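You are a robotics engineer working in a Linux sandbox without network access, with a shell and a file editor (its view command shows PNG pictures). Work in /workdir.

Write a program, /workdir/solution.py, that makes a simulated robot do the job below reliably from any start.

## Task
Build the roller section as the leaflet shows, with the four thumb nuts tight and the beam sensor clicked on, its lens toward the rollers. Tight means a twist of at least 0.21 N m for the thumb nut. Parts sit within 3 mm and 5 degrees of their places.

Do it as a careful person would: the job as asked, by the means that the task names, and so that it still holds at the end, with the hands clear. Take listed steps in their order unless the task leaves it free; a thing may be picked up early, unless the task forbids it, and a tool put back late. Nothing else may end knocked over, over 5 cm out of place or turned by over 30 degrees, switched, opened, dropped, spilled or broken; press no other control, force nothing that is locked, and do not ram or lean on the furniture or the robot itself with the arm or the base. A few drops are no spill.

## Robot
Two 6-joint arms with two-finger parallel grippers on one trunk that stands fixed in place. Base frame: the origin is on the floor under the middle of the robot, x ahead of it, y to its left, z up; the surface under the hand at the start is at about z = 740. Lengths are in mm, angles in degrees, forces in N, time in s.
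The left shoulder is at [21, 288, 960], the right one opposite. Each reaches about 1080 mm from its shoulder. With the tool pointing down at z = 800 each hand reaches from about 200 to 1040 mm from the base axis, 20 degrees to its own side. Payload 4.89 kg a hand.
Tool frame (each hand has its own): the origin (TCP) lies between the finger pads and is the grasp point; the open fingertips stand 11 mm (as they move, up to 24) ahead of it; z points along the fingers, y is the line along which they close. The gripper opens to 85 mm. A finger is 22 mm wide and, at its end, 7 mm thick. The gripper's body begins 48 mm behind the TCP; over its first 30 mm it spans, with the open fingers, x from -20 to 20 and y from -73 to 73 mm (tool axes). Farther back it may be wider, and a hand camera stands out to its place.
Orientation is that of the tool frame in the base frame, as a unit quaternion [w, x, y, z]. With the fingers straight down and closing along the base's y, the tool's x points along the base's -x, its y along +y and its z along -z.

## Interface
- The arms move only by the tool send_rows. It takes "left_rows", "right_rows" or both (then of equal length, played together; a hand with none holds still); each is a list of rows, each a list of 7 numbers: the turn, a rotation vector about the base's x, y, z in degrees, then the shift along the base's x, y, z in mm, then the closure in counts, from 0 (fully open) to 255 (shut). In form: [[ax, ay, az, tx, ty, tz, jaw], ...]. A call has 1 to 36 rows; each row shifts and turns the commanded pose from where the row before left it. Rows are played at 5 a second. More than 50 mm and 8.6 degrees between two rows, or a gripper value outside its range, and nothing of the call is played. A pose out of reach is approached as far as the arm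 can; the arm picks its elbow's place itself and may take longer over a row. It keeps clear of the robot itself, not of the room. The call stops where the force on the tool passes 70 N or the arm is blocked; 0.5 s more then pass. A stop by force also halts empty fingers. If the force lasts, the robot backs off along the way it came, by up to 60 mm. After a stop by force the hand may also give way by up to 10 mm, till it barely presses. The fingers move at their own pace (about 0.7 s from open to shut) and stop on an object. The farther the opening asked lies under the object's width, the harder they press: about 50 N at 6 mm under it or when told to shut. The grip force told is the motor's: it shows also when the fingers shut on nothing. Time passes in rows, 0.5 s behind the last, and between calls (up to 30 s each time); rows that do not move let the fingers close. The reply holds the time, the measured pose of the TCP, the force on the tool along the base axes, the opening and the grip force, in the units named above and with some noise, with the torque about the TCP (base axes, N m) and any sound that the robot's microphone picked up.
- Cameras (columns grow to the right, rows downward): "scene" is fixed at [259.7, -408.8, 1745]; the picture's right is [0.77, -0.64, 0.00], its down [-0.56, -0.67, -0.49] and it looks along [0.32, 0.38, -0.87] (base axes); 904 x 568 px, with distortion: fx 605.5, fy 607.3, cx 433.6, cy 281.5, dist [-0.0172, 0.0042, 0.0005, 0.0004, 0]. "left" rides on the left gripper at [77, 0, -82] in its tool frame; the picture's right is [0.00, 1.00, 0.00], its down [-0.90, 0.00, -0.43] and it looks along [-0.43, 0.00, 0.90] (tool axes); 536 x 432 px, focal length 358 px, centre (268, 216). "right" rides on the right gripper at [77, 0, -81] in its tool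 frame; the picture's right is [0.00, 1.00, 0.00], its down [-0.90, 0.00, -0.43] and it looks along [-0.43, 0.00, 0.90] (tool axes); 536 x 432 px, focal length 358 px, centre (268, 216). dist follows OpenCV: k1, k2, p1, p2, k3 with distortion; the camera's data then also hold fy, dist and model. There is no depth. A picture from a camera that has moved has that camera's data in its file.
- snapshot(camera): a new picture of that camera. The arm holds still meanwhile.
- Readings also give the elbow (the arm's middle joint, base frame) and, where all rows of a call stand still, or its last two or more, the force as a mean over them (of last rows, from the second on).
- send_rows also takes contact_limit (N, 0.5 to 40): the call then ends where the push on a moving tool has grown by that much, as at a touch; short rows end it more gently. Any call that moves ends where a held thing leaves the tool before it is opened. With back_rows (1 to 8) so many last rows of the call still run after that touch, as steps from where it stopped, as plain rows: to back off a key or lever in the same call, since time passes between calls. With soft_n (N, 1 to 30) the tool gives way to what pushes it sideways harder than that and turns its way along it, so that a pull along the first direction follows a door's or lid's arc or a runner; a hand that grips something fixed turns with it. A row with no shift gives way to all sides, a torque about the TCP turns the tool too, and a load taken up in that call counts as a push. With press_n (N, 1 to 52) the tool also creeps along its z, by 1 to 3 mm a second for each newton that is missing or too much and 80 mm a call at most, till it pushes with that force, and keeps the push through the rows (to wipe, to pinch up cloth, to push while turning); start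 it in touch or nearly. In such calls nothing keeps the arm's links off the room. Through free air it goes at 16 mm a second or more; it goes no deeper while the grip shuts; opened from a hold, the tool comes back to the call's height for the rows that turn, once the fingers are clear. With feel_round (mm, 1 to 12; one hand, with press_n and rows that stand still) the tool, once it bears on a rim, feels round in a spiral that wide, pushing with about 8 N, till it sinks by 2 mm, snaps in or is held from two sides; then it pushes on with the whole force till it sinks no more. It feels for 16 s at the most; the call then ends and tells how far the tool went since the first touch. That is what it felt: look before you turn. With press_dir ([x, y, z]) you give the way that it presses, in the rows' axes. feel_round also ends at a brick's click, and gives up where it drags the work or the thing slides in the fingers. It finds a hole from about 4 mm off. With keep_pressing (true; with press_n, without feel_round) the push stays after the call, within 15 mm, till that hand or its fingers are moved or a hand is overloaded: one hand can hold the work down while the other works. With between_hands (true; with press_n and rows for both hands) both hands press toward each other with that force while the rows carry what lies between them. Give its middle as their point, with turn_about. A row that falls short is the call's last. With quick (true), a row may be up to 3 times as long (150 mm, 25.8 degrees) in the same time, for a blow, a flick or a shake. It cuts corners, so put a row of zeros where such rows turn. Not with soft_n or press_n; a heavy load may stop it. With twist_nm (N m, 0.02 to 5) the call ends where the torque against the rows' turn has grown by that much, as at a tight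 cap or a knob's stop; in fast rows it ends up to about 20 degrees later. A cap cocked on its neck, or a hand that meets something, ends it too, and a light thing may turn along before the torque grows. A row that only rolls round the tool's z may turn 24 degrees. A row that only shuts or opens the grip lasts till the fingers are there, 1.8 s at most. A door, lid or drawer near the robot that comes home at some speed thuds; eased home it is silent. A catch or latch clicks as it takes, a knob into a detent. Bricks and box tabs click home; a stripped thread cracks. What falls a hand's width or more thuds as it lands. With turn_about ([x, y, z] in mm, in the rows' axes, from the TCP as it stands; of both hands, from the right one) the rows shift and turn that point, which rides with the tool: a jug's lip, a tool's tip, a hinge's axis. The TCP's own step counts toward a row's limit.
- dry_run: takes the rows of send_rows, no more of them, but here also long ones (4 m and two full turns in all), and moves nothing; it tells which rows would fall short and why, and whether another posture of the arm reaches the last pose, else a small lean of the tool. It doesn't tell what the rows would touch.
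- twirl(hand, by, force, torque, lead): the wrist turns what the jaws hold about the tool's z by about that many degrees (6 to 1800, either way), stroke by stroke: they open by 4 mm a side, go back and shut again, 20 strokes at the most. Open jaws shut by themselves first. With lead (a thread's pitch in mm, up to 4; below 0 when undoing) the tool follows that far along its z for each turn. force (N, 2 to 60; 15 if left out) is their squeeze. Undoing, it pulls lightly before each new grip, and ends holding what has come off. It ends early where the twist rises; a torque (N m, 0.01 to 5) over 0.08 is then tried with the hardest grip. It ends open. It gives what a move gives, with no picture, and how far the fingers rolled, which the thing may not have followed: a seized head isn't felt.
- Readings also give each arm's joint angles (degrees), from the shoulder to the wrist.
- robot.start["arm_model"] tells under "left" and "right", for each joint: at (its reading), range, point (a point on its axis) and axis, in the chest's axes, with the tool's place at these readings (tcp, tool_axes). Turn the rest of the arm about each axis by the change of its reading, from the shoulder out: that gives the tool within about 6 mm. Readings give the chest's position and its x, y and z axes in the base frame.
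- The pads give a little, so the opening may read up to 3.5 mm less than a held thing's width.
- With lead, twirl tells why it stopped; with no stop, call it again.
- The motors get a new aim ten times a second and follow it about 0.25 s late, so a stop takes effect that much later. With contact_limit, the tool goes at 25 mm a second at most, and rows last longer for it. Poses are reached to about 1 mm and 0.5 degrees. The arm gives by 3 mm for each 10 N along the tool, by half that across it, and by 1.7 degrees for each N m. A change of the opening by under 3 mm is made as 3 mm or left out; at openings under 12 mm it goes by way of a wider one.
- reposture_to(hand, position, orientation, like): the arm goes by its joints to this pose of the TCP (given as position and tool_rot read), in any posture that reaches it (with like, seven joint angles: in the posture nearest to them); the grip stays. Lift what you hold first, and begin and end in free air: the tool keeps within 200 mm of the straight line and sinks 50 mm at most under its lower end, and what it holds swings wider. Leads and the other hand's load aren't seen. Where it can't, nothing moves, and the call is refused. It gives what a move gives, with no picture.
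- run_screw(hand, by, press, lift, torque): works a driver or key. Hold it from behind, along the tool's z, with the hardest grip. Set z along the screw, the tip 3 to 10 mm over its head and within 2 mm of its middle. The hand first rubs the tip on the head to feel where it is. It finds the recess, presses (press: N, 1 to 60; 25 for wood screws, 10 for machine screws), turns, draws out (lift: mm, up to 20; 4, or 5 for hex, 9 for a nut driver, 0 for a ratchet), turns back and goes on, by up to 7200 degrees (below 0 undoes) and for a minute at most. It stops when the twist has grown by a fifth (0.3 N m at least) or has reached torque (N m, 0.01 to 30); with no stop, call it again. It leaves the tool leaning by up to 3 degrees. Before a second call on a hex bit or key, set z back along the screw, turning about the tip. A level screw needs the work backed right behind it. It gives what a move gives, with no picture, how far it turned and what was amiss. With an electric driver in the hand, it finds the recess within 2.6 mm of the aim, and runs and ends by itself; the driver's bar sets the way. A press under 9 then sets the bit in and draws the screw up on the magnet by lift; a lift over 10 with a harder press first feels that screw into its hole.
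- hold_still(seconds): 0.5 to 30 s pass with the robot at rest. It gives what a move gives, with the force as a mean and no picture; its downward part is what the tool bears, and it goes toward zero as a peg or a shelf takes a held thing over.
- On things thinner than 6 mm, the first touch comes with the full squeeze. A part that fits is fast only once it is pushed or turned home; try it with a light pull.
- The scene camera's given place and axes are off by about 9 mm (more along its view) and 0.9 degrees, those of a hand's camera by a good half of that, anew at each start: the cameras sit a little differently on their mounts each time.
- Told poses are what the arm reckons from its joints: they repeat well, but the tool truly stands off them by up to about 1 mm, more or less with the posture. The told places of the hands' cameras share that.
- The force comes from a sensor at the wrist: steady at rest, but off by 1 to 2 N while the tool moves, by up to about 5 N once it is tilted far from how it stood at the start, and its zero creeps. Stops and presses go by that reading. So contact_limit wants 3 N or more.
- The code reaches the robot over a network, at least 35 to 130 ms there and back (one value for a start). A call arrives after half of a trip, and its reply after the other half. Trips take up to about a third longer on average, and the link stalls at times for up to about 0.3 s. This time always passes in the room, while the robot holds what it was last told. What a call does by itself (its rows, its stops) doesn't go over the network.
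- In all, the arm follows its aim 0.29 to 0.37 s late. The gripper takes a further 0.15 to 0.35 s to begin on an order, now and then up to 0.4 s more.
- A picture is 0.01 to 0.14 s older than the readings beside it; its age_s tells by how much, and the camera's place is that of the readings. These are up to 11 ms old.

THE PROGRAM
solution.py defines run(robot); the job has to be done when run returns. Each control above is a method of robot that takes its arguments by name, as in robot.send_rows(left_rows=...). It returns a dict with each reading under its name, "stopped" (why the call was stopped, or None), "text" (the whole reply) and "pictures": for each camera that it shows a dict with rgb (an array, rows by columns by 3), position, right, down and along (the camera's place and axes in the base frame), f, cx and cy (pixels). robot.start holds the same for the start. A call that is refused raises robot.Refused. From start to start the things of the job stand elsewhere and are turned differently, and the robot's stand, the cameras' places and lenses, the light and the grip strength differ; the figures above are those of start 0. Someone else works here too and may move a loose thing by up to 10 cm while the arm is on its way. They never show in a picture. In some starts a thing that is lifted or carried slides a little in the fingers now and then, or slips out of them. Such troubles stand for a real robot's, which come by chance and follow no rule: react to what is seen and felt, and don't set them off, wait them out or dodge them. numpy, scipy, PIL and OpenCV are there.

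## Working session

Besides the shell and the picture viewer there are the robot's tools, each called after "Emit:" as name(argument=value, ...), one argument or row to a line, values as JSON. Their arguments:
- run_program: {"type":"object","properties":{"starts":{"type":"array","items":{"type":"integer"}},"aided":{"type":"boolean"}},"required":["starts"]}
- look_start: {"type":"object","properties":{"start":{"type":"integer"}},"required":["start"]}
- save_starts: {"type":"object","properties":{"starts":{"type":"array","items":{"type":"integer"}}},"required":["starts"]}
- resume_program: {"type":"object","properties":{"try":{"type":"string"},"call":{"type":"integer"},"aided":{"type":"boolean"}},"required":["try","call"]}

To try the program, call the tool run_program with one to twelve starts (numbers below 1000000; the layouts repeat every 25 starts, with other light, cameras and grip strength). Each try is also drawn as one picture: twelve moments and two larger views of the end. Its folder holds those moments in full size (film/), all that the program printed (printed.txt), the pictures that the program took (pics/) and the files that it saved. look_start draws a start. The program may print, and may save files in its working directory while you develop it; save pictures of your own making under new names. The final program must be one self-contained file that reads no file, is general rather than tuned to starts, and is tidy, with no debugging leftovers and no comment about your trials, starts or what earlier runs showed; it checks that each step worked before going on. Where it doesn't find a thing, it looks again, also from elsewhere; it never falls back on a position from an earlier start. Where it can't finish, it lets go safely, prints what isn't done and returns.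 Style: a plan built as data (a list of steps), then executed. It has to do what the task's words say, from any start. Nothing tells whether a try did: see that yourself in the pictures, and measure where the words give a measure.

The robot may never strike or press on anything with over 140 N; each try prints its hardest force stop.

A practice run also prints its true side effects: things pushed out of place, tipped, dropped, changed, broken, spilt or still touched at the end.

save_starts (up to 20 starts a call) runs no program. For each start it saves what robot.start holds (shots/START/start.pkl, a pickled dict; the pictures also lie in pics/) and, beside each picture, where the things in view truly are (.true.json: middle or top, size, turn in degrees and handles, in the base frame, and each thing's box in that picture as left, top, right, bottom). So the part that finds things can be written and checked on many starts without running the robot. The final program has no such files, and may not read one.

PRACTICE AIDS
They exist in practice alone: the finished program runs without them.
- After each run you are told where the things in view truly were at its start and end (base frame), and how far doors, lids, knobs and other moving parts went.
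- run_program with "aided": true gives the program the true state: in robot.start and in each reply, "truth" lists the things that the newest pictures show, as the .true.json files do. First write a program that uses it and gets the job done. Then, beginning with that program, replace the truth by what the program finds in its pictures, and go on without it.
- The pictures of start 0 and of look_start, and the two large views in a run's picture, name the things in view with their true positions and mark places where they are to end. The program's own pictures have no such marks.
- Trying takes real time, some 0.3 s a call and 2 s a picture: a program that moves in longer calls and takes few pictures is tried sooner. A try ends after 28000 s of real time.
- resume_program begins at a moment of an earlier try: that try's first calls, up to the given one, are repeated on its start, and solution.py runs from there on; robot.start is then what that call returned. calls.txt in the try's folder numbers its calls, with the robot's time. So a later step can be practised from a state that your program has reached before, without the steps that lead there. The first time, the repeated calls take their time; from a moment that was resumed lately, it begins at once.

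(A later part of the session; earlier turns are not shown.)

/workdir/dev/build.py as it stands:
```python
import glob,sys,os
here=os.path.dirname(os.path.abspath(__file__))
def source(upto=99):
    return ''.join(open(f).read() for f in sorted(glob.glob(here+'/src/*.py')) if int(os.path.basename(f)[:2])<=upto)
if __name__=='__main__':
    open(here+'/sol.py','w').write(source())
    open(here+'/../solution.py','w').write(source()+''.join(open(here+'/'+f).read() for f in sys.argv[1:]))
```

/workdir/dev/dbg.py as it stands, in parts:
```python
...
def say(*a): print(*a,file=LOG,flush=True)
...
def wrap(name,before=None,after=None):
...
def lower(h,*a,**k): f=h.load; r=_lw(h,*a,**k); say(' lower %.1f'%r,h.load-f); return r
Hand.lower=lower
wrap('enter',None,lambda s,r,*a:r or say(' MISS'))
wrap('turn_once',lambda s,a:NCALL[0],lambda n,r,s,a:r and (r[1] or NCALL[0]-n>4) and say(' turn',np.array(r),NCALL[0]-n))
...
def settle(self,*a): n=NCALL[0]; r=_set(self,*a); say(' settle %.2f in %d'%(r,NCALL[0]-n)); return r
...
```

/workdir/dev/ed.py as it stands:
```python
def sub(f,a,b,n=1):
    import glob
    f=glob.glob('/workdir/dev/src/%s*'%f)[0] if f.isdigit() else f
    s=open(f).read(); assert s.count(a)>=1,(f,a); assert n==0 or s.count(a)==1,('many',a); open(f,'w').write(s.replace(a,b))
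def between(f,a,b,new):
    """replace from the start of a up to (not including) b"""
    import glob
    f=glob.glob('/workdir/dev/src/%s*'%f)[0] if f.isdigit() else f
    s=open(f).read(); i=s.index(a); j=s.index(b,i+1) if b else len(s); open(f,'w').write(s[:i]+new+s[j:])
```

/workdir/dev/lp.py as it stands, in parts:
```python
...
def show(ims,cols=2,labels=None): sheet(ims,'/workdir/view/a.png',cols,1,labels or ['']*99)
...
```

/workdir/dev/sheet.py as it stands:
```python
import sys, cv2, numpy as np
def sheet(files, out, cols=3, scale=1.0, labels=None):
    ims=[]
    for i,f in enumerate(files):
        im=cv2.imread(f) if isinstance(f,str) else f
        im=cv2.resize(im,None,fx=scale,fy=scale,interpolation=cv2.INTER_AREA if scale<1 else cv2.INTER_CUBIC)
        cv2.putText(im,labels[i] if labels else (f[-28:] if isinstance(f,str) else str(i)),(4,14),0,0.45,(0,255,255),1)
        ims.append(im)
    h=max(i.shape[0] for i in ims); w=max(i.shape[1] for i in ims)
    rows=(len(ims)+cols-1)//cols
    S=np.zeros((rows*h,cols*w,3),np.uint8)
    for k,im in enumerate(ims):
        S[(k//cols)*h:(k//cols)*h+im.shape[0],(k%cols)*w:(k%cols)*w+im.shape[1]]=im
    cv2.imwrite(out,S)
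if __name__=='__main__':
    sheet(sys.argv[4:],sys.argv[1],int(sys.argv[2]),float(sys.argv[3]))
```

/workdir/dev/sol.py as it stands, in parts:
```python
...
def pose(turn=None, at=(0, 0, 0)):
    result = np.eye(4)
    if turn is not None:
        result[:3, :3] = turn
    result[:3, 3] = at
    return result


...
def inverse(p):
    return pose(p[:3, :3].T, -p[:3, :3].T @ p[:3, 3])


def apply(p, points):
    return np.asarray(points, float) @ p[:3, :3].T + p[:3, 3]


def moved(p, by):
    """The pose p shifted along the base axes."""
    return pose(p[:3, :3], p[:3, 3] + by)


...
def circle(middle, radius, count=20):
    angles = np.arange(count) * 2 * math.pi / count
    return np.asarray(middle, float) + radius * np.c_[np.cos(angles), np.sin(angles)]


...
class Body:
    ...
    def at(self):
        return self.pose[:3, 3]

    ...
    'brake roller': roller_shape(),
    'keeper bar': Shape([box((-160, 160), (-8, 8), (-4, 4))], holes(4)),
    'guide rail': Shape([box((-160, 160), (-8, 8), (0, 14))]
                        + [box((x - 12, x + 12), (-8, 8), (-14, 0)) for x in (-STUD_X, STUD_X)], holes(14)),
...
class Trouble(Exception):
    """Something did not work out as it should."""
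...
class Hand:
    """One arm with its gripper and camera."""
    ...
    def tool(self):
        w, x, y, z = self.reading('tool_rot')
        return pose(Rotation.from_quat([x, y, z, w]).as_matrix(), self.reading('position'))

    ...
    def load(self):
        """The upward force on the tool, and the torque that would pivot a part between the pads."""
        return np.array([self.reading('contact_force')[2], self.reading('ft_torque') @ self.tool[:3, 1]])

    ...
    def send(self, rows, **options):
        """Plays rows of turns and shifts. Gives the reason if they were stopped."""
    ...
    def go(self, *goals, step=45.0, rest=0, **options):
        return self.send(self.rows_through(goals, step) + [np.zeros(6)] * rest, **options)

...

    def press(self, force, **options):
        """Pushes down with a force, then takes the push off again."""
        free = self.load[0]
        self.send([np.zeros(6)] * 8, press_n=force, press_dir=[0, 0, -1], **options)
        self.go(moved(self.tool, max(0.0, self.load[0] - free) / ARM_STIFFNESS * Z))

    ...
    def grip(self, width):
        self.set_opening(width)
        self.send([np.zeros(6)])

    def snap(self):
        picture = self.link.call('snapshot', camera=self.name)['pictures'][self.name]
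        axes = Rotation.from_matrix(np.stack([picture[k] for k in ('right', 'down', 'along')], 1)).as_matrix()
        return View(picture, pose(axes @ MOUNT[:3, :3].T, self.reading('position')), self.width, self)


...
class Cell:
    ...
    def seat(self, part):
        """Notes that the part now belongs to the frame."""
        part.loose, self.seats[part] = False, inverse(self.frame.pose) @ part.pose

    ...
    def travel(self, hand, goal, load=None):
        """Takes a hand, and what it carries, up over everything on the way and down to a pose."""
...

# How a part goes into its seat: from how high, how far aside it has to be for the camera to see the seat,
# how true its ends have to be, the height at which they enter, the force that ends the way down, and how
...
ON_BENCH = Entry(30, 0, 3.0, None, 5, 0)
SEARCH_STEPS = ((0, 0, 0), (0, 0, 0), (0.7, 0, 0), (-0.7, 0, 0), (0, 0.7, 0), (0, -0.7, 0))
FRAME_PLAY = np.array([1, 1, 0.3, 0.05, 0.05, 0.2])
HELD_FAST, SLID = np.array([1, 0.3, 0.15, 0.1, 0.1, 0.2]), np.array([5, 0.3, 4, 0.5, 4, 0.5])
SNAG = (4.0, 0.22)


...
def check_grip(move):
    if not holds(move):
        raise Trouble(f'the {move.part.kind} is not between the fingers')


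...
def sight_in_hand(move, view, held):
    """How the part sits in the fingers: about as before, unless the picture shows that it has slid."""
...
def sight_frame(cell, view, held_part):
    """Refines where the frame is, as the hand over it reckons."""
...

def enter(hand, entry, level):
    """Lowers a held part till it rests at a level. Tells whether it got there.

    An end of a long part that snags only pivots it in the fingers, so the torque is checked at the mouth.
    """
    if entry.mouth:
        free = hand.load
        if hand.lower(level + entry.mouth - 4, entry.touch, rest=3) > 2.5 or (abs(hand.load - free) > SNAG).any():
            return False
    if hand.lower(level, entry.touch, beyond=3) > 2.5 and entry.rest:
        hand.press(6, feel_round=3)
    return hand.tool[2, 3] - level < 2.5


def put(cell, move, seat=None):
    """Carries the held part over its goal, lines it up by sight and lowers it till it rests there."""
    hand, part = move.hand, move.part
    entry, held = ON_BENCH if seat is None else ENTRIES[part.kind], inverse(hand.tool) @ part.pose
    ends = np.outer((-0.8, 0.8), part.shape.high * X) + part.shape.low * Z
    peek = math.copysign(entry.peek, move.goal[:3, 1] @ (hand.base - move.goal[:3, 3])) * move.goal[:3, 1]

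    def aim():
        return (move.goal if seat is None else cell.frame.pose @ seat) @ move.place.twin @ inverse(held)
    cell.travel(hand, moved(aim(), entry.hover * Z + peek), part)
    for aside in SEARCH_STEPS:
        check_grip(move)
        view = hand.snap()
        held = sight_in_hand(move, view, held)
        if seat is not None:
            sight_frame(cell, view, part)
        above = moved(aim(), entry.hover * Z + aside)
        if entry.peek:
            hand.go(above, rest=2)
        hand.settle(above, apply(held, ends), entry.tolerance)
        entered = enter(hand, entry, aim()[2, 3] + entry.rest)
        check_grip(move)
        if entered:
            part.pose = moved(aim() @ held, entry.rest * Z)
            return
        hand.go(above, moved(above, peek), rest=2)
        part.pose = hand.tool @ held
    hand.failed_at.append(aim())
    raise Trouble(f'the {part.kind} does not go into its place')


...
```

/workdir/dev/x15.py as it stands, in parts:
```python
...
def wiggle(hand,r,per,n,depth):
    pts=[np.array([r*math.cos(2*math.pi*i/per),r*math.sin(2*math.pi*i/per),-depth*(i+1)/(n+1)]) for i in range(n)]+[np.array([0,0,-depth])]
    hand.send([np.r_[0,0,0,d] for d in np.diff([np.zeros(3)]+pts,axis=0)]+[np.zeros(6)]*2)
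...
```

```bash
cd /workdir/dev; cp -r src src_v2; python3 - <<'E'
from ed import *
sub('40','''    def press(self, force, **options):''','''    def wiggle(self, radius, sink=0.0):
        """Circles twice round where the tool stands, while it sinks."""
        spots = np.vstack([(0, 0), *[circle((0, 0), radius, 6)] * 2, (0, 0)])
        self.send([(0, 0, 0, x, y, -sink / 13) for x, y in np.diff(spots, axis=0)] + [np.zeros(6)] * 3)

    def press(self, force, **options):''')
between('70','# How a part goes into its seat','SEARCH_STEPS','''SNAG, SHOULDER = (2.5, 0.22), 12


def snags(hand, free):
    """Whether a held part bears on something. At one end of a long part that shows mostly in the torque."""
    return (abs(hand.load - free) > SNAG).any()


def passes_mouth(hand, entry, level, free):
    return hand.lower(level + entry.mouth - 4, entry.touch, rest=3) < 2.5 and not snags(hand, free)


def into_slots(hand, entry, level):
    return passes_mouth(hand, entry, level, hand.load) and hand.lower(level, entry.touch, beyond=3) < 2.5


def onto_studs(hand, entry, level):
    """The studs have shoulders below their tops, over which a bar has to be wiggled."""
    free = hand.load
    if not passes_mouth(hand, entry, level, free) or hand.lower(level + entry.mouth - SHOULDER + 2, entry.touch) > 2.5:
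        return False
    for radius in (2.0, 1.6, 1.2):
        hand.wiggle(radius, 6)
        for wider in (2.0, 2.6, 1.5, 3.0):
            if snags(hand, free):
                hand.wiggle(wider)
        if snags(hand, free):
            return False
    for _ in range(3):
        if hand.lower(level, entry.touch, beyond=3) < 2.5:
            return True
        hand.wiggle(1.6)
    return False


def onto_peg(hand, entry, level):
    if hand.lower(level, entry.touch, beyond=3) > 2.5:
        hand.press(6, feel_round=3)
    return hand.tool[2, 3] - level < 2.5


def onto_bench(hand, entry, level):
    return hand.lower(level, entry.touch, beyond=3) < 2.5


# How a part goes into its seat: the way down, which tells whether it got there, from how high, how far
# aside it has to be for the camera to see the seat, how true its ends have to be, the height at which
# they enter, the force that ends the way down, and how far above its seat it then rests.
Entry = namedtuple('Entry', 'descend hover peek tolerance mouth touch rest')
ENTRIES = {
    'lane roller': Entry(into_slots, 30, 0, 0.8, 13, 8, 0),
    'brake roller': Entry(into_slots, 30, 0, 0.8, 13, 8, 0),
    'keeper bar': Entry(onto_studs, 58, 28, 0.45, 48, 10, 0),
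    'guide rail': Entry(onto_studs, 50, 28, 0.45, 40, 10, 0),
    'thumb nut': Entry(onto_peg, 36, 0, 0.4, None, 4, 5.5),
    'end stop': Entry(into_slots, 42, 0, 0.8, 29, 10, 0),
    'beam sensor': Entry(onto_peg, 24, 0, 0.45, None, 5, 1.2),
}
ON_BENCH = Entry(onto_bench, 30, 0, 3.0, None, 5, 0)
''')
sub('70','SNAG = (4.0, 0.22)\n','')
between('70','def enter(','def put(','''def draw_back(hand, height, free):
    """Wiggles a held part up to a height, and higher while it is not free. Lets go if it sticks."""
    while hand.tool[2, 3] < height or snags(hand, free) and hand.tool[2, 3] < height + 30:
        hand.wiggle(1.3, -8)
        if free[0] - hand.load[0] > 9:
            hand.wiggle(1.3, 8)
            hand.grip(hand.width + 8)
            raise Trouble('the part sticks on its way back')


''')
sub('70','''        entered = enter(hand, entry, aim()[2, 3] + entry.rest)
''','''        free = hand.load
        entered = entry.descend(hand, entry, aim()[2, 3] + entry.rest)
''')
sub('70','''        hand.go(above, moved(above, peek), rest=2)
''','''        draw_back(hand, above[2, 3], free)
        hand.go(moved(hand.tool, peek), rest=2)
''')
sub('70','''        if entry.peek:
            hand.go(above, rest=2)
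''','''        if entry.peek or any(aside) or hand.tool[2, 3] > above[2, 3] + 3:
            hand.go(above, rest=2)
''')
sub('dbg.py',"wrap('enter',None,lambda s,r,*a:r or say(' MISS'))","wrap('draw_back',lambda *a:say(' MISS'))\n_wg=Hand.wiggle\ndef wiggle(h,r,s=0): _wg(h,r,s); say(' wiggle',r,s,h.load)\nHand.wiggle=wiggle")
E
cat > x16.py <<'E'

_bp0=_bp
def build_plan(): 
    p=[s for s in _bp0() if s.kind in('keeper bar','guide rail')]
    return [p[1],p[3],p[0],p[2]]
_put=put
def put(cell,move,seat=None):
    hand,part=move.hand,move.part
    if seat is None: return _put(cell,move,seat)
    entry,held=ENTRIES[part.kind],inverse(hand.tool)@part.pose
    ends = np.outer((-0.8, 0.8), part.shape.high * X) + part.shape.low * Z
    peek = math.copysign(entry.peek, move.goal[:3, 1] @ (hand.base - move.goal[:3, 3])) * move.goal[:3, 1]
    aim=lambda: cell.frame.pose@seat@move.place.twin@inverse(held)
    cell.travel(hand, moved(aim(), entry.hover * Z + peek), part)
    rng=np.random.default_rng(int(part.at[0]))
    for t in range(4 if part.kind=='keeper bar' else 7):
        check_grip(move)
        view=hand.snap(); held=sight_in_hand(move,view,held); sight_frame(cell,view,part)
        a=rng.uniform(0,6.28); off=0.6*np.array([math.cos(a),math.sin(a),0])
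        above=moved(aim(),entry.hover*Z+off); hand.go(above,rest=2); hand.settle(above,apply(held,ends),.6)
        free=hand.load; n=NCALL[0]
        ok=entry.descend(hand,entry,aim()[2,3])
        say('TRIAL',part.kind[:4],ok,NCALL[0]-n)
        draw_back(hand,above[2,3],free); hand.go(moved(above,peek),rest=2)
        part.pose=hand.tool@held
    _put(cell,move,seat)
E
python3 build.py dbg.py x16.py; python3 lint.py | head
```

```text
unused q in __init__
unused facing in mark
unused level in holes
unused corners in nut_shape
unused layer in chart
unused points in best_views
unused body in near
unused within in near
unused sink in wiggle
unused level in twins
```

Emit:
run_program(
  starts=[0,4,17,10],
  aided=true,
)

```text
start 0: the program ran to its end; ended at 1321 s after 490 calls; force stops 0; side effects: none; picture: runs/027_start0/film.png
truly, at the start (base frame, mm): roller frame middle [794.0, 9.0, 787.0], turned -87.0 degrees; lane roller middle [789.0, 322.0, 764.0], turned -95.0 degrees; lane roller middle [845.0, 317.0, 764.0], turned -95.0 degrees; lane roller middle [945.0, 363.0, 755.0], turned 53.0 degrees; lane roller middle [557.0, 217.0, 752.0], turned 92.0 degrees; lane roller middle [772.0, -299.0, 764.0], turned -89.0 degrees; brake roller middle [892.0, -289.0, 757.0], turned 3.0 degrees; lane roller middle [745.0, -436.0, 752.0], turned 5.0 degrees; lane roller middle [716.0, -300.0, 764.0], turned -89.0 degrees; keeper bar middle [648.0, 180.0, 744.0], turned -84.0 degrees; guide rail middle [510.0, 299.0, 754.0], turned -90.0 degrees; keeper bar middle [629.0, -179.0, 744.0], turned 96.0 degrees; guide rail middle [574.0, -138.0, 754.0], turned -92.0 degrees; end stop middle [967.0, -123.0, 768.0], turned -11.0 degrees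; thumb nut middle [570.0, 439.0, 748.0], turned -86.0 degrees; thumb nut middle [531.0, -243.0, 748.0], turned 178.0 degrees
truly, at the end (base frame, mm): roller frame middle [794.0, 9.0, 787.0], turned -87.0 degrees; lane roller middle [789.0, 322.0, 764.0], turned -95.0 degrees; lane roller middle [845.0, 317.0, 764.0], turned -95.0 degrees; lane roller middle [945.0, 363.0, 755.0], turned 53.0 degrees; lane roller middle [557.0, 217.0, 752.0], turned 92.0 degrees; lane roller middle [772.0, -299.0, 764.0], turned -89.0 degrees; brake roller middle [892.0, -289.0, 757.0], turned 3.0 degrees; lane roller middle [745.0, -436.0, 752.0], turned 5.0 degrees; lane roller middle [716.0, -300.0, 764.0], turned -89.0 degrees; keeper bar middle [710.0, 4.0, 790.0], turned -87.0 degrees; guide rail middle [878.0, 13.0, 808.0], turned 93.0 degrees; keeper bar middle [879.0, 14.0, 790.0], turned 93.0 degrees; guide rail middle [710.0, 5.0, 808.0], turned -87.0 degrees; end stop middle [967.0, -123.0, 768.0], turned -11.0 degrees; thumb nut middle [570.0, 439.0, 748.0], turned -86.0 degrees; thumb nut middle [756.0, 513.0, 748.0], turned 22.0 degrees
The roller section is built.

start 4: the program ran to its end; ended at 1287 s after 517 calls; force stops 0; side effects: rs roller7 on the floor; picture: runs/027_start4/film.png
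truly, at the start (base frame, mm): roller frame middle [749.0, -91.0, 787.0], turned -97.0 degrees; lane roller middle [690.0, 227.0, 764.0], turned -88.0 degrees; lane roller middle [594.0, 367.0, 752.0], turned -178.0 degrees; lane roller middle [898.0, 243.0, 752.0], turned -55.0 degrees; lane roller middle [634.0, 226.0, 764.0], turned -88.0 degrees; lane roller middle [693.0, -420.0, 764.0], turned -89.0 degrees; brake roller middle [749.0, -419.0, 764.0], turned -89.0 degrees; lane roller middle [875.0, -414.0, 755.0], turned 168.0 degrees; lane roller middle [548.0, -282.0, 760.0], turned 94.0 degrees; keeper bar middle [561.0, 80.0, 744.0], turned -88.0 degrees; guide rail middle [483.0, 117.0, 754.0], turned -89.0 degrees; keeper bar middle [556.0, -297.0, 744.0], turned -84.0 degrees; guide rail middle [478.0, -260.0, 754.0], turned 97.0 degrees; end stop middle [934.0, -261.0, 768.0], turned 165.0 degrees; thumb nut middle [633.0, 418.0, 748.0], turned 89.0 degrees; thumb nut middle [535.0, 284.0, 748.0], turned -82.0 degrees
truly, at the end (base frame, mm): roller frame middle [749.0, -91.0, 787.0], turned -96.0 degrees; lane roller middle [898.0, 243.0, 752.0], turned -55.0 degrees; lane roller middle [693.0, -420.0, 764.0], turned -89.0 degrees; brake roller middle [749.0, -419.0, 764.0], turned -89.0 degrees; lane roller middle [875.0, -414.0, 755.0], turned 168.0 degrees; keeper bar middle [665.0, -82.0, 790.0], turned -96.0 degrees; keeper bar middle [578.0, -237.0, 763.0], turned -40.0 degrees; guide rail middle [665.0, -81.0, 808.0], turned -96.0 degrees; end stop middle [934.0, -261.0, 768.0], turned 165.0 degrees; thumb nut middle [633.0, 418.0, 748.0], turned 89.0 degrees; thumb nut middle [607.0, -640.0, 748.0], turned -165.0 degrees; thumb nut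 middle [682.0, -556.0, 748.0], turned 155.0 degrees; beam sensor middle [938.0, -2.0, 751.0], turned 0.0 degrees; roller holder middle [721.0, -419.0, 754.0], turned -89.0 degrees
far keeper bar: the right hand was stopped on its way: stopped in row 10 (right hand): the held thing left the tool; the commanded pose is now the measured one
far keeper bar: no loose keeper bar is to be seen
far keeper bar: no loose keeper bar is to be seen
far keeper bar: no loose keeper bar is to be seen
far keeper bar: no loose keeper bar is to be seen
Not done: far keeper bar, far guide rail

start 17: the program ran to its end; ended at 1363 s after 523 calls; force stops 0; side effects: none; picture: runs/027_start17/film.png
truly, at the start (base frame, mm): roller frame middle [774.0, 41.0, 787.0], turned -90.0 degrees; lane roller middle [632.0, 268.0, 760.0], turned 103.0 degrees; lane roller middle [821.0, 382.0, 764.0], turned -89.0 degrees; lane roller middle [911.0, 406.0, 755.0], turned -114.0 degrees; lane roller middle [709.0, 379.0, 764.0], turned -89.0 degrees; lane roller middle [580.0, -224.0, 752.0], turned 98.0 degrees; brake roller middle [899.0, -288.0, 764.0], turned -92.0 degrees; lane roller middle [1046.0, -285.0, 752.0], turned 40.0 degrees; lane roller middle [521.0, -446.0, 752.0], turned -89.0 degrees; keeper bar middle [631.0, 227.0, 744.0], turned -92.0 degrees; guide rail middle [541.0, 192.0, 754.0], turned -85.0 degrees; keeper bar middle [633.0, -142.0, 744.0], turned -87.0 degrees; guide rail middle [550.0, -144.0, 754.0], turned -88.0 degrees; end stop middle [976.0, -77.0, 768.0], turned 5.0 degrees; thumb nut middle [540.0, 443.0, 748.0], turned 5.0 degrees; thumb nut middle [592.0, 430.0, 748.0], turned -158.0 degrees
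truly, at the end (base frame, mm): roller frame middle [774.0, 41.0, 787.0], turned -90.0 degrees; lane roller middle [686.0, 550.0, 752.0], turned -135.0 degrees; lane roller middle [821.0, 382.0, 764.0], turned -89.0 degrees; lane roller middle [911.0, 406.0, 755.0], turned -114.0 degrees; lane roller middle [709.0, 379.0, 764.0], turned -89.0 degrees; lane roller middle [580.0, -224.0, 752.0], turned 98.0 degrees; lane roller middle [521.0, -446.0, 752.0], turned -89.0 degrees; keeper bar middle [858.0, 41.0, 790.0], turned -90.0 degrees; guide rail middle [689.0, 41.0, 808.0], turned -90.0 degrees; keeper bar middle [690.0, 40.0, 790.0], turned -90.0 degrees; guide rail middle [858.0, 41.0, 808.0], turned -90.0 degrees; end stop middle [976.0, -77.0, 768.0], turned 5.0 degrees; thumb nut middle [540.0, 443.0, 748.0], turned 5.0 degrees; thumb nut middle [592.0, 430.0, 748.0], turned -158.0 degrees; thumb nut middle [655.0, -455.0, 748.0], turned -113.0 degrees; thumb nut middle [778.0, -485.0, 748.0], turned 179.0 degrees
The roller section is built.

start 10: the program ran to its end; ended at 1383 s after 512 calls; force stops 0; side effects: none; picture: runs/027_start10/film.png
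truly, at the start (base frame, mm): roller frame middle [725.0, -25.0, 787.0], turned -90.0 degrees; lane roller middle [693.0, 296.0, 764.0], turned -88.0 degrees; lane roller middle [749.0, 298.0, 764.0], turned -88.0 degrees; lane roller middle [867.0, 328.0, 755.0], turned -177.0 degrees; lane roller middle [637.0, 294.0, 764.0], turned -88.0 degrees; lane roller middle [620.0, -199.0, 752.0], turned -90.0 degrees; brake roller middle [759.0, -333.0, 764.0], turned -91.0 degrees; lane roller middle [889.0, -315.0, 755.0], turned -30.0 degrees; lane roller middle [647.0, -332.0, 764.0], turned -91.0 degrees; keeper bar middle [576.0, 152.0, 744.0], turned -93.0 degrees; guide rail middle [498.0, 163.0, 754.0], turned -97.0 degrees; keeper bar middle [591.0, -228.0, 744.0], turned -86.0 degrees; guide rail middle [511.0, -183.0, 754.0], turned -78.0 degrees; end stop middle [876.0, -98.0, 768.0], turned 2.0 degrees; thumb nut middle [804.0, 456.0, 748.0], turned 57.0 degrees; thumb nut middle [570.0, 400.0, 748.0], turned -9.0 degrees
truly, at the end (base frame, mm): roller frame middle [725.0, -25.0, 787.0], turned -90.0 degrees; lane roller middle [693.0, 296.0, 764.0], turned -88.0 degrees; lane roller middle [749.0, 298.0, 764.0], turned -88.0 degrees; lane roller middle [867.0, 328.0, 755.0], turned -177.0 degrees; lane roller middle [637.0, 294.0, 764.0], turned -88.0 degrees; lane roller middle [620.0, -199.0, 752.0], turned -90.0 degrees; brake roller middle [759.0, -333.0, 764.0], turned -91.0 degrees; lane roller middle [889.0, -315.0, 755.0], turned -30.0 degrees; lane roller middle [647.0, -332.0, 764.0], turned -91.0 degrees; keeper bar middle [641.0, -25.0, 790.0], turned -90.0 degrees; guide rail middle [810.0, -24.0, 808.0], turned -90.0 degrees; keeper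 bar middle [810.0, -26.0, 790.0], turned -90.0 degrees; guide rail middle [641.0, -24.0, 808.0], turned -90.0 degrees; end stop middle [876.0, -98.0, 768.0], turned 2.0 degrees; thumb nut middle [804.0, 456.0, 748.0], turned 57.0 degrees; thumb nut middle [570.0, 400.0, 748.0], turned -9.0 degrees
The roller section is built.
```

```bash
cd /workdir; for s in 0 4 17 10; do echo == $s; grep -E "^(TRIAL|!|MOVE| MISS)" runs/027_start$s/log.txt | grep -v MISS | cut -c1-130 | awk '/^TRIAL/{printf "%s/%s ", $3,$4; next}{print ""; print}'; done; grep -h -E "^ frame" runs/027*/log.txt | awk -F'[][]' '{split($2,a," "); d=sqrt(a[1]^2+a[2]^2); if(d>1) print}' | head
```

```text
== 0

MOVE #36 t69 keeper bar [647. 180. 744.] -> [710.   6. 790.] seat left 53/12 roll0 cost4 pk0.4 o32 pl0.9 o27
True/6 True/6 True/6 True/6 
MOVE #125 t336 guide rail [ 574. -137.  754.] -> [710.   6. 808.] seat right 53/0 roll0 cost3 pk0.3 o32 pl0.5 o27
True/6 True/6 False/1 False/1 True/6 True/6 True/6 
MOVE #263 t688 keeper bar [ 628. -178.  744.] -> [878.  14. 790.] seat right 53/12 roll0 cost5 pk0.4 o32 pl1.1 o27
True/6 True/6 True/6 True/6 
MOVE #353 t943 guide rail [510. 299. 754.] -> [878.  14. 808.] seat left 53/0 roll-0 cost4 pk0.4 o32 pl0.8 o27
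True/6 True/6 False/1 True/6 True/6 True/6 True/7 == 4

MOVE #36 t68 keeper bar [561.  81. 744.] -> [664. -81. 790.] seat right 53/12 roll0 cost4 pk0.8 o32 pl0.8 o27
True/6 True/6 True/6 True/6 
MOVE #129 t339 guide rail [ 477. -260.  754.] -> [664. -81. 808.] seat right 53/0 roll0 cost3 pk0.4 o32 pl0.3 o27
True/6 True/7 True/6 True/6 True/6 True/6 True/6 
MOVE #267 t730 keeper bar [ 556. -297.  744.] -> [ 832. -100.  790.] seat right 87/40 roll-0 cost10 pk2.2 o32 pl2.3 o27

! carry the right hand was stopped on its way: stopped in row 10 (right hand): the held thing left the tool; the commanded pose is
== 17

MOVE #36 t65 keeper bar [ 633. -142.  744.] -> [690.  40. 790.] seat right 53/12 roll-0 cost4 pk0.4 o32 pl1.1 o27
True/6 True/6 False/8 True/6 
MOVE #134 t340 guide rail [541. 192. 754.] -> [690.  39. 808.] seat left 53/0 roll-0 cost3 pk0.3 o32 pl0.3 o27
True/6 True/6 True/6 True/6 True/6 True/6 True/6 
MOVE #279 t720 lane roller [632. 268. 761.] -> [685. 550. 752.] STAGE left 20/0 roll0 cost12 pk0.3 o41 pl0.1 o36

MOVE #290 t744 keeper bar [631. 228. 744.] -> [858.  42. 791.] seat left 53/12 roll0 cost4 pk0.5 o32 pl0.8 o27
True/6 True/6 True/6 True/6 
MOVE #383 t990 guide rail [ 550. -144.  754.] -> [858.  42. 808.] seat left 53/0 roll-0 cost4 pk1.0 o32 pl0.3 o27
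True/6 True/6 True/6 True/6 True/6 True/6 True/6 == 10

MOVE #36 t67 keeper bar [575. 152. 745.] -> [641. -25. 790.] seat left 53/12 roll-0 cost4 pk0.4 o32 pl1.0 o27
True/6 False/7 True/6 True/6 
MOVE #131 t344 guide rail [ 511. -183.  754.] -> [640. -25. 808.] seat right 53/0 roll0 cost3 pk0.4 o32 pl0.4 o27
True/6 True/7 True/6 True/6 True/6 True/7 True/6 
MOVE #274 t736 keeper bar [ 591. -228.  744.] -> [810. -26. 791.] seat right 81/0 roll-0 cost5 pk0.4 o32 pl1.5 o27
True/6 True/6 True/6 True/6 
MOVE #369 t991 guide rail [498. 163. 754.] -> [810. -26. 808.] seat left 53/0 roll-0 cost4 pk0.4 o32 pl0.6 o27
True/6 True/6 True/6 True/6 True/6 True/6 True/6 
```

```bash
cd /workdir; cat runs/027*/log.txt | grep -v "^  #" | grep -B12 -E "TRIAL.*False" | grep -E "wiggle|lower|TRIAL|settle" | cut -c1-80 | sed 's/  */ /g' | awk '{printf "%s |", $0} /TRIAL/{print ""}'; echo; cat runs/027*/log.txt | grep -E "^ inhand" | awk '{print $NF}' | sort -n | head -5 | xargs;  grep -B3 -A3 "left the tool" runs/027_start4/log.txt | cut -c1-220 | head -12
```

```text
 wiggle 1.3 -8 [-0.2 0.06] | wiggle 1.3 -8 [-0.3 -0.03] | wiggle 1.3 -8 [-0.9 0.04] | wiggle 1.3 -8 [-0.3 -0. ] | wiggle 1.3 -8 [-0.4 0.04] | wiggle 1.3 -8 [-0.3 -0.04] | wiggle 1.3 -8 [ 0.1 -0.01] | settle 1.04 in 3 | lower 3.4 [6.6 0.44] |TRIAL guid False 1 |
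 wiggle 1.3 -8 [-0.1 0.02] | wiggle 1.3 -8 [-0.2 0.01] | settle 1.00 in 2 | lower 2.6 [ 4.6 -0.44] |TRIAL guid False 1 |
 wiggle 1.3 -8 [-1.4 0.1] | wiggle 1.3 -8 [-1.4 0.08] | wiggle 1.3 -8 [-1.8 0.08] | wiggle 1.3 -8 [-1.4 0.14] | wiggle 1.3 -8 [-1.4 0.07] | wiggle 1.3 -8 [-1.3 0.15] | wiggle 1.3 -8 [-1.1 0.19] | settle 0.80 in 2 | lower 3.9 [7.3 0.39] |TRIAL guid False 1 |
 wiggle 1.3 -8 [-1.6 0.18] | wiggle 1.3 -8 [-1.5 0.17] | settle 0.13 in 3 | lower 0.2 [-0.6 0.07] | lower -0.2 [ 3.3 -0.09] | wiggle 2.0 6 [14.9 0.12] | wiggle 2.0 0 [14.7 0.09] | wiggle 2.6 0 [14.7 0.11] | wiggle 1.5 0 [14.6 0.03] | wiggle 3.0 0 [0.4 0.11] |TRIAL keep False 7 |
 wiggle 1.3 -8 [-1.6 -0.12] | settle 2.11 in 4 | lower -0.3 [0.3 0.18] | lower 1.9 [-1.2 -0.44] | wiggle 2.0 6 [-0.1 0.13] | wiggle 1.6 6 [-0.8 0.11] | wiggle 2.0 0 [-1.2 0.1] | wiggle 2.6 0 [0. 0.07] | wiggle 1.5 0 [-0.4 0.13] | wiggle 3.0 0 [-0.2 0.02] |TRIAL keep False 8 |

0.21 0.29 1.44 1.45 1.45
 lower -0.7 [0.   0.04]
  #272 r 1 [0. 0. 0. 0. 0. 0.]  -> [566.4, -397.9, 766.6] t 738.9 F [-0.4, 0.1, 0.5] T [-0.07, -0.05, -0.16] w 16.0
  #273 r 3 [ 0.  0.  0.  0.  0. 25.]  -> [566.1, -397.8, 792.0] t 740.2 F [0.2, 0.9, -2.4] T [-0.21, 0.02, -0.14] w 16.0
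  #274 r 15 [ -0.    0.  -12.5 226.7 200.9  78.8]  -> [722.7, -259.1, 876.2] t 742.9 F [-0.7, 0.1, -0.3] T [-0.02, -0.09, -0.21] w 0.0 heard: thud stopped in row 10 (right hand): the held thing left the tool; the command
! carry the right hand was stopped on its way: stopped in row 10 (right hand): the held thing left the tool; the commanded pose is now the measured one
  #275 r 1 [0. 0. 0. 0. 0. 0.]  -> [722.6, -259.2, 876.0] t 744.1 F [-0.7, -0.2, 0.0] T [-0.02, -0.08, -0.21] w 8.2
  #276 r 3 [ 0.  0.  0.  0.  0. 45.]  -> [722.8, -259.1, 921.4] t 745.4 F [-0.7, 0.2, -0.7] T [-0.01, -0.09, -0.22] w 8.2
  #277 r 20 [ -24.9   26.3  -87.7 -272.8 -220.9  178.6]  -> [449.0, -480.4, 1099.1] t 750.2 F [0.1, 0.0, -0.6] T [0.0, 0.02, 0.02] w 8.2
```

```bash
cd /workdir; grep -v "^  #[0-9]* [lr] " runs/027*/log.txt | grep -B2 -A4 -E "inhand.* 0\.2[0-9]$" | cut -c10-150
```

```text
start10/log.txt: wiggle 1.3 -8 [-1.5   0.17]
start10/log.txt:  #64 snap 18 left
start10/log.txt: inhand [ 0.64  0.12  0.94 -0.02  0.45 -0.23] 0.29
start10/log.txt: frame [-0.03 -0.04 -0.07 -0.    0.    0.03] 0.8273482918739319
start10/log.txt: settle 0.13 in 3
start10/log.txt: lower 0.2 [-0.6   0.07]
start10/log.txt: lower -0.2 [ 3.3  -0.09]

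start17/log.txt: wiggle 1.3 -8 [-1.6  -0.12]
start17/log.txt:  #80 snap 19 right
start17/log.txt: inhand [-0.98 -0.19 -0.4   0.03  3.49 -0.02] 0.21
start17/log.txt: frame [ 0.03 -0.12  0.01 -0.    0.    0.03] 0.7249279618263245
start17/log.txt: settle 2.11 in 4
start17/log.txt: lower -0.3 [0.3  0.18]
start17/log.txt: lower 1.9 [-1.2  -0.44]
```

```bash
cd /workdir/dev; python3 - <<'E'
from lp import *
ims=[]
for r,I in (('027_start10',(17,18,19)),('027_start17',(18,19,20))):
    P=load(r)
    for i in I: ims.append(cv2.resize(((P[i]['rgb'][:,:,::-1]/255)**.75*255).astype(np.uint8),None,fx=.8,fy=.8,interpolation=cv2.INTER_AREA)); print(r,i,P[i]['tcp'])
show(ims,3)
E
grep -v "^  #[0-9]* [lr] " ../runs/027_start10/log.txt | grep -E "inhand|snap" | head -30 | tail -14
```

```text
027_start10 17 [612.8  32.3 870.8]
027_start10 18 [614.6  31.7 873. ]
027_start10 19 [611.4  34.4 870.2]
027_start17 18 [662.6 -19.5 871.5]
027_start17 19 [664.2 -18.8 872.8]
027_start17 20 [661.7 -18.6 868.7]
  #39 snap 16 left
  #45 snap 17 left
 inhand [-0.24  0.17  0.22 -0.03 -0.14 -0.2 ] 1.52
  #64 snap 18 left
 inhand [ 0.64  0.12  0.94 -0.02  0.45 -0.23] 0.29
  #84 snap 19 left
 inhand [ 1.46  0.3   1.52 -0.05 -1.03 -0.08] 1.57
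  #101 snap 20 left
 inhand [ 1.27  0.39  1.63 -0.07 -0.91 -0.02] 1.50
  #120 snap 21 left
 inhand [ 1.13  0.5   1.19 -0.09 -0.52  0.09] 1.54
  #131 snap 22 left
  #134 snap 23 right
  #140 snap 24 right
```

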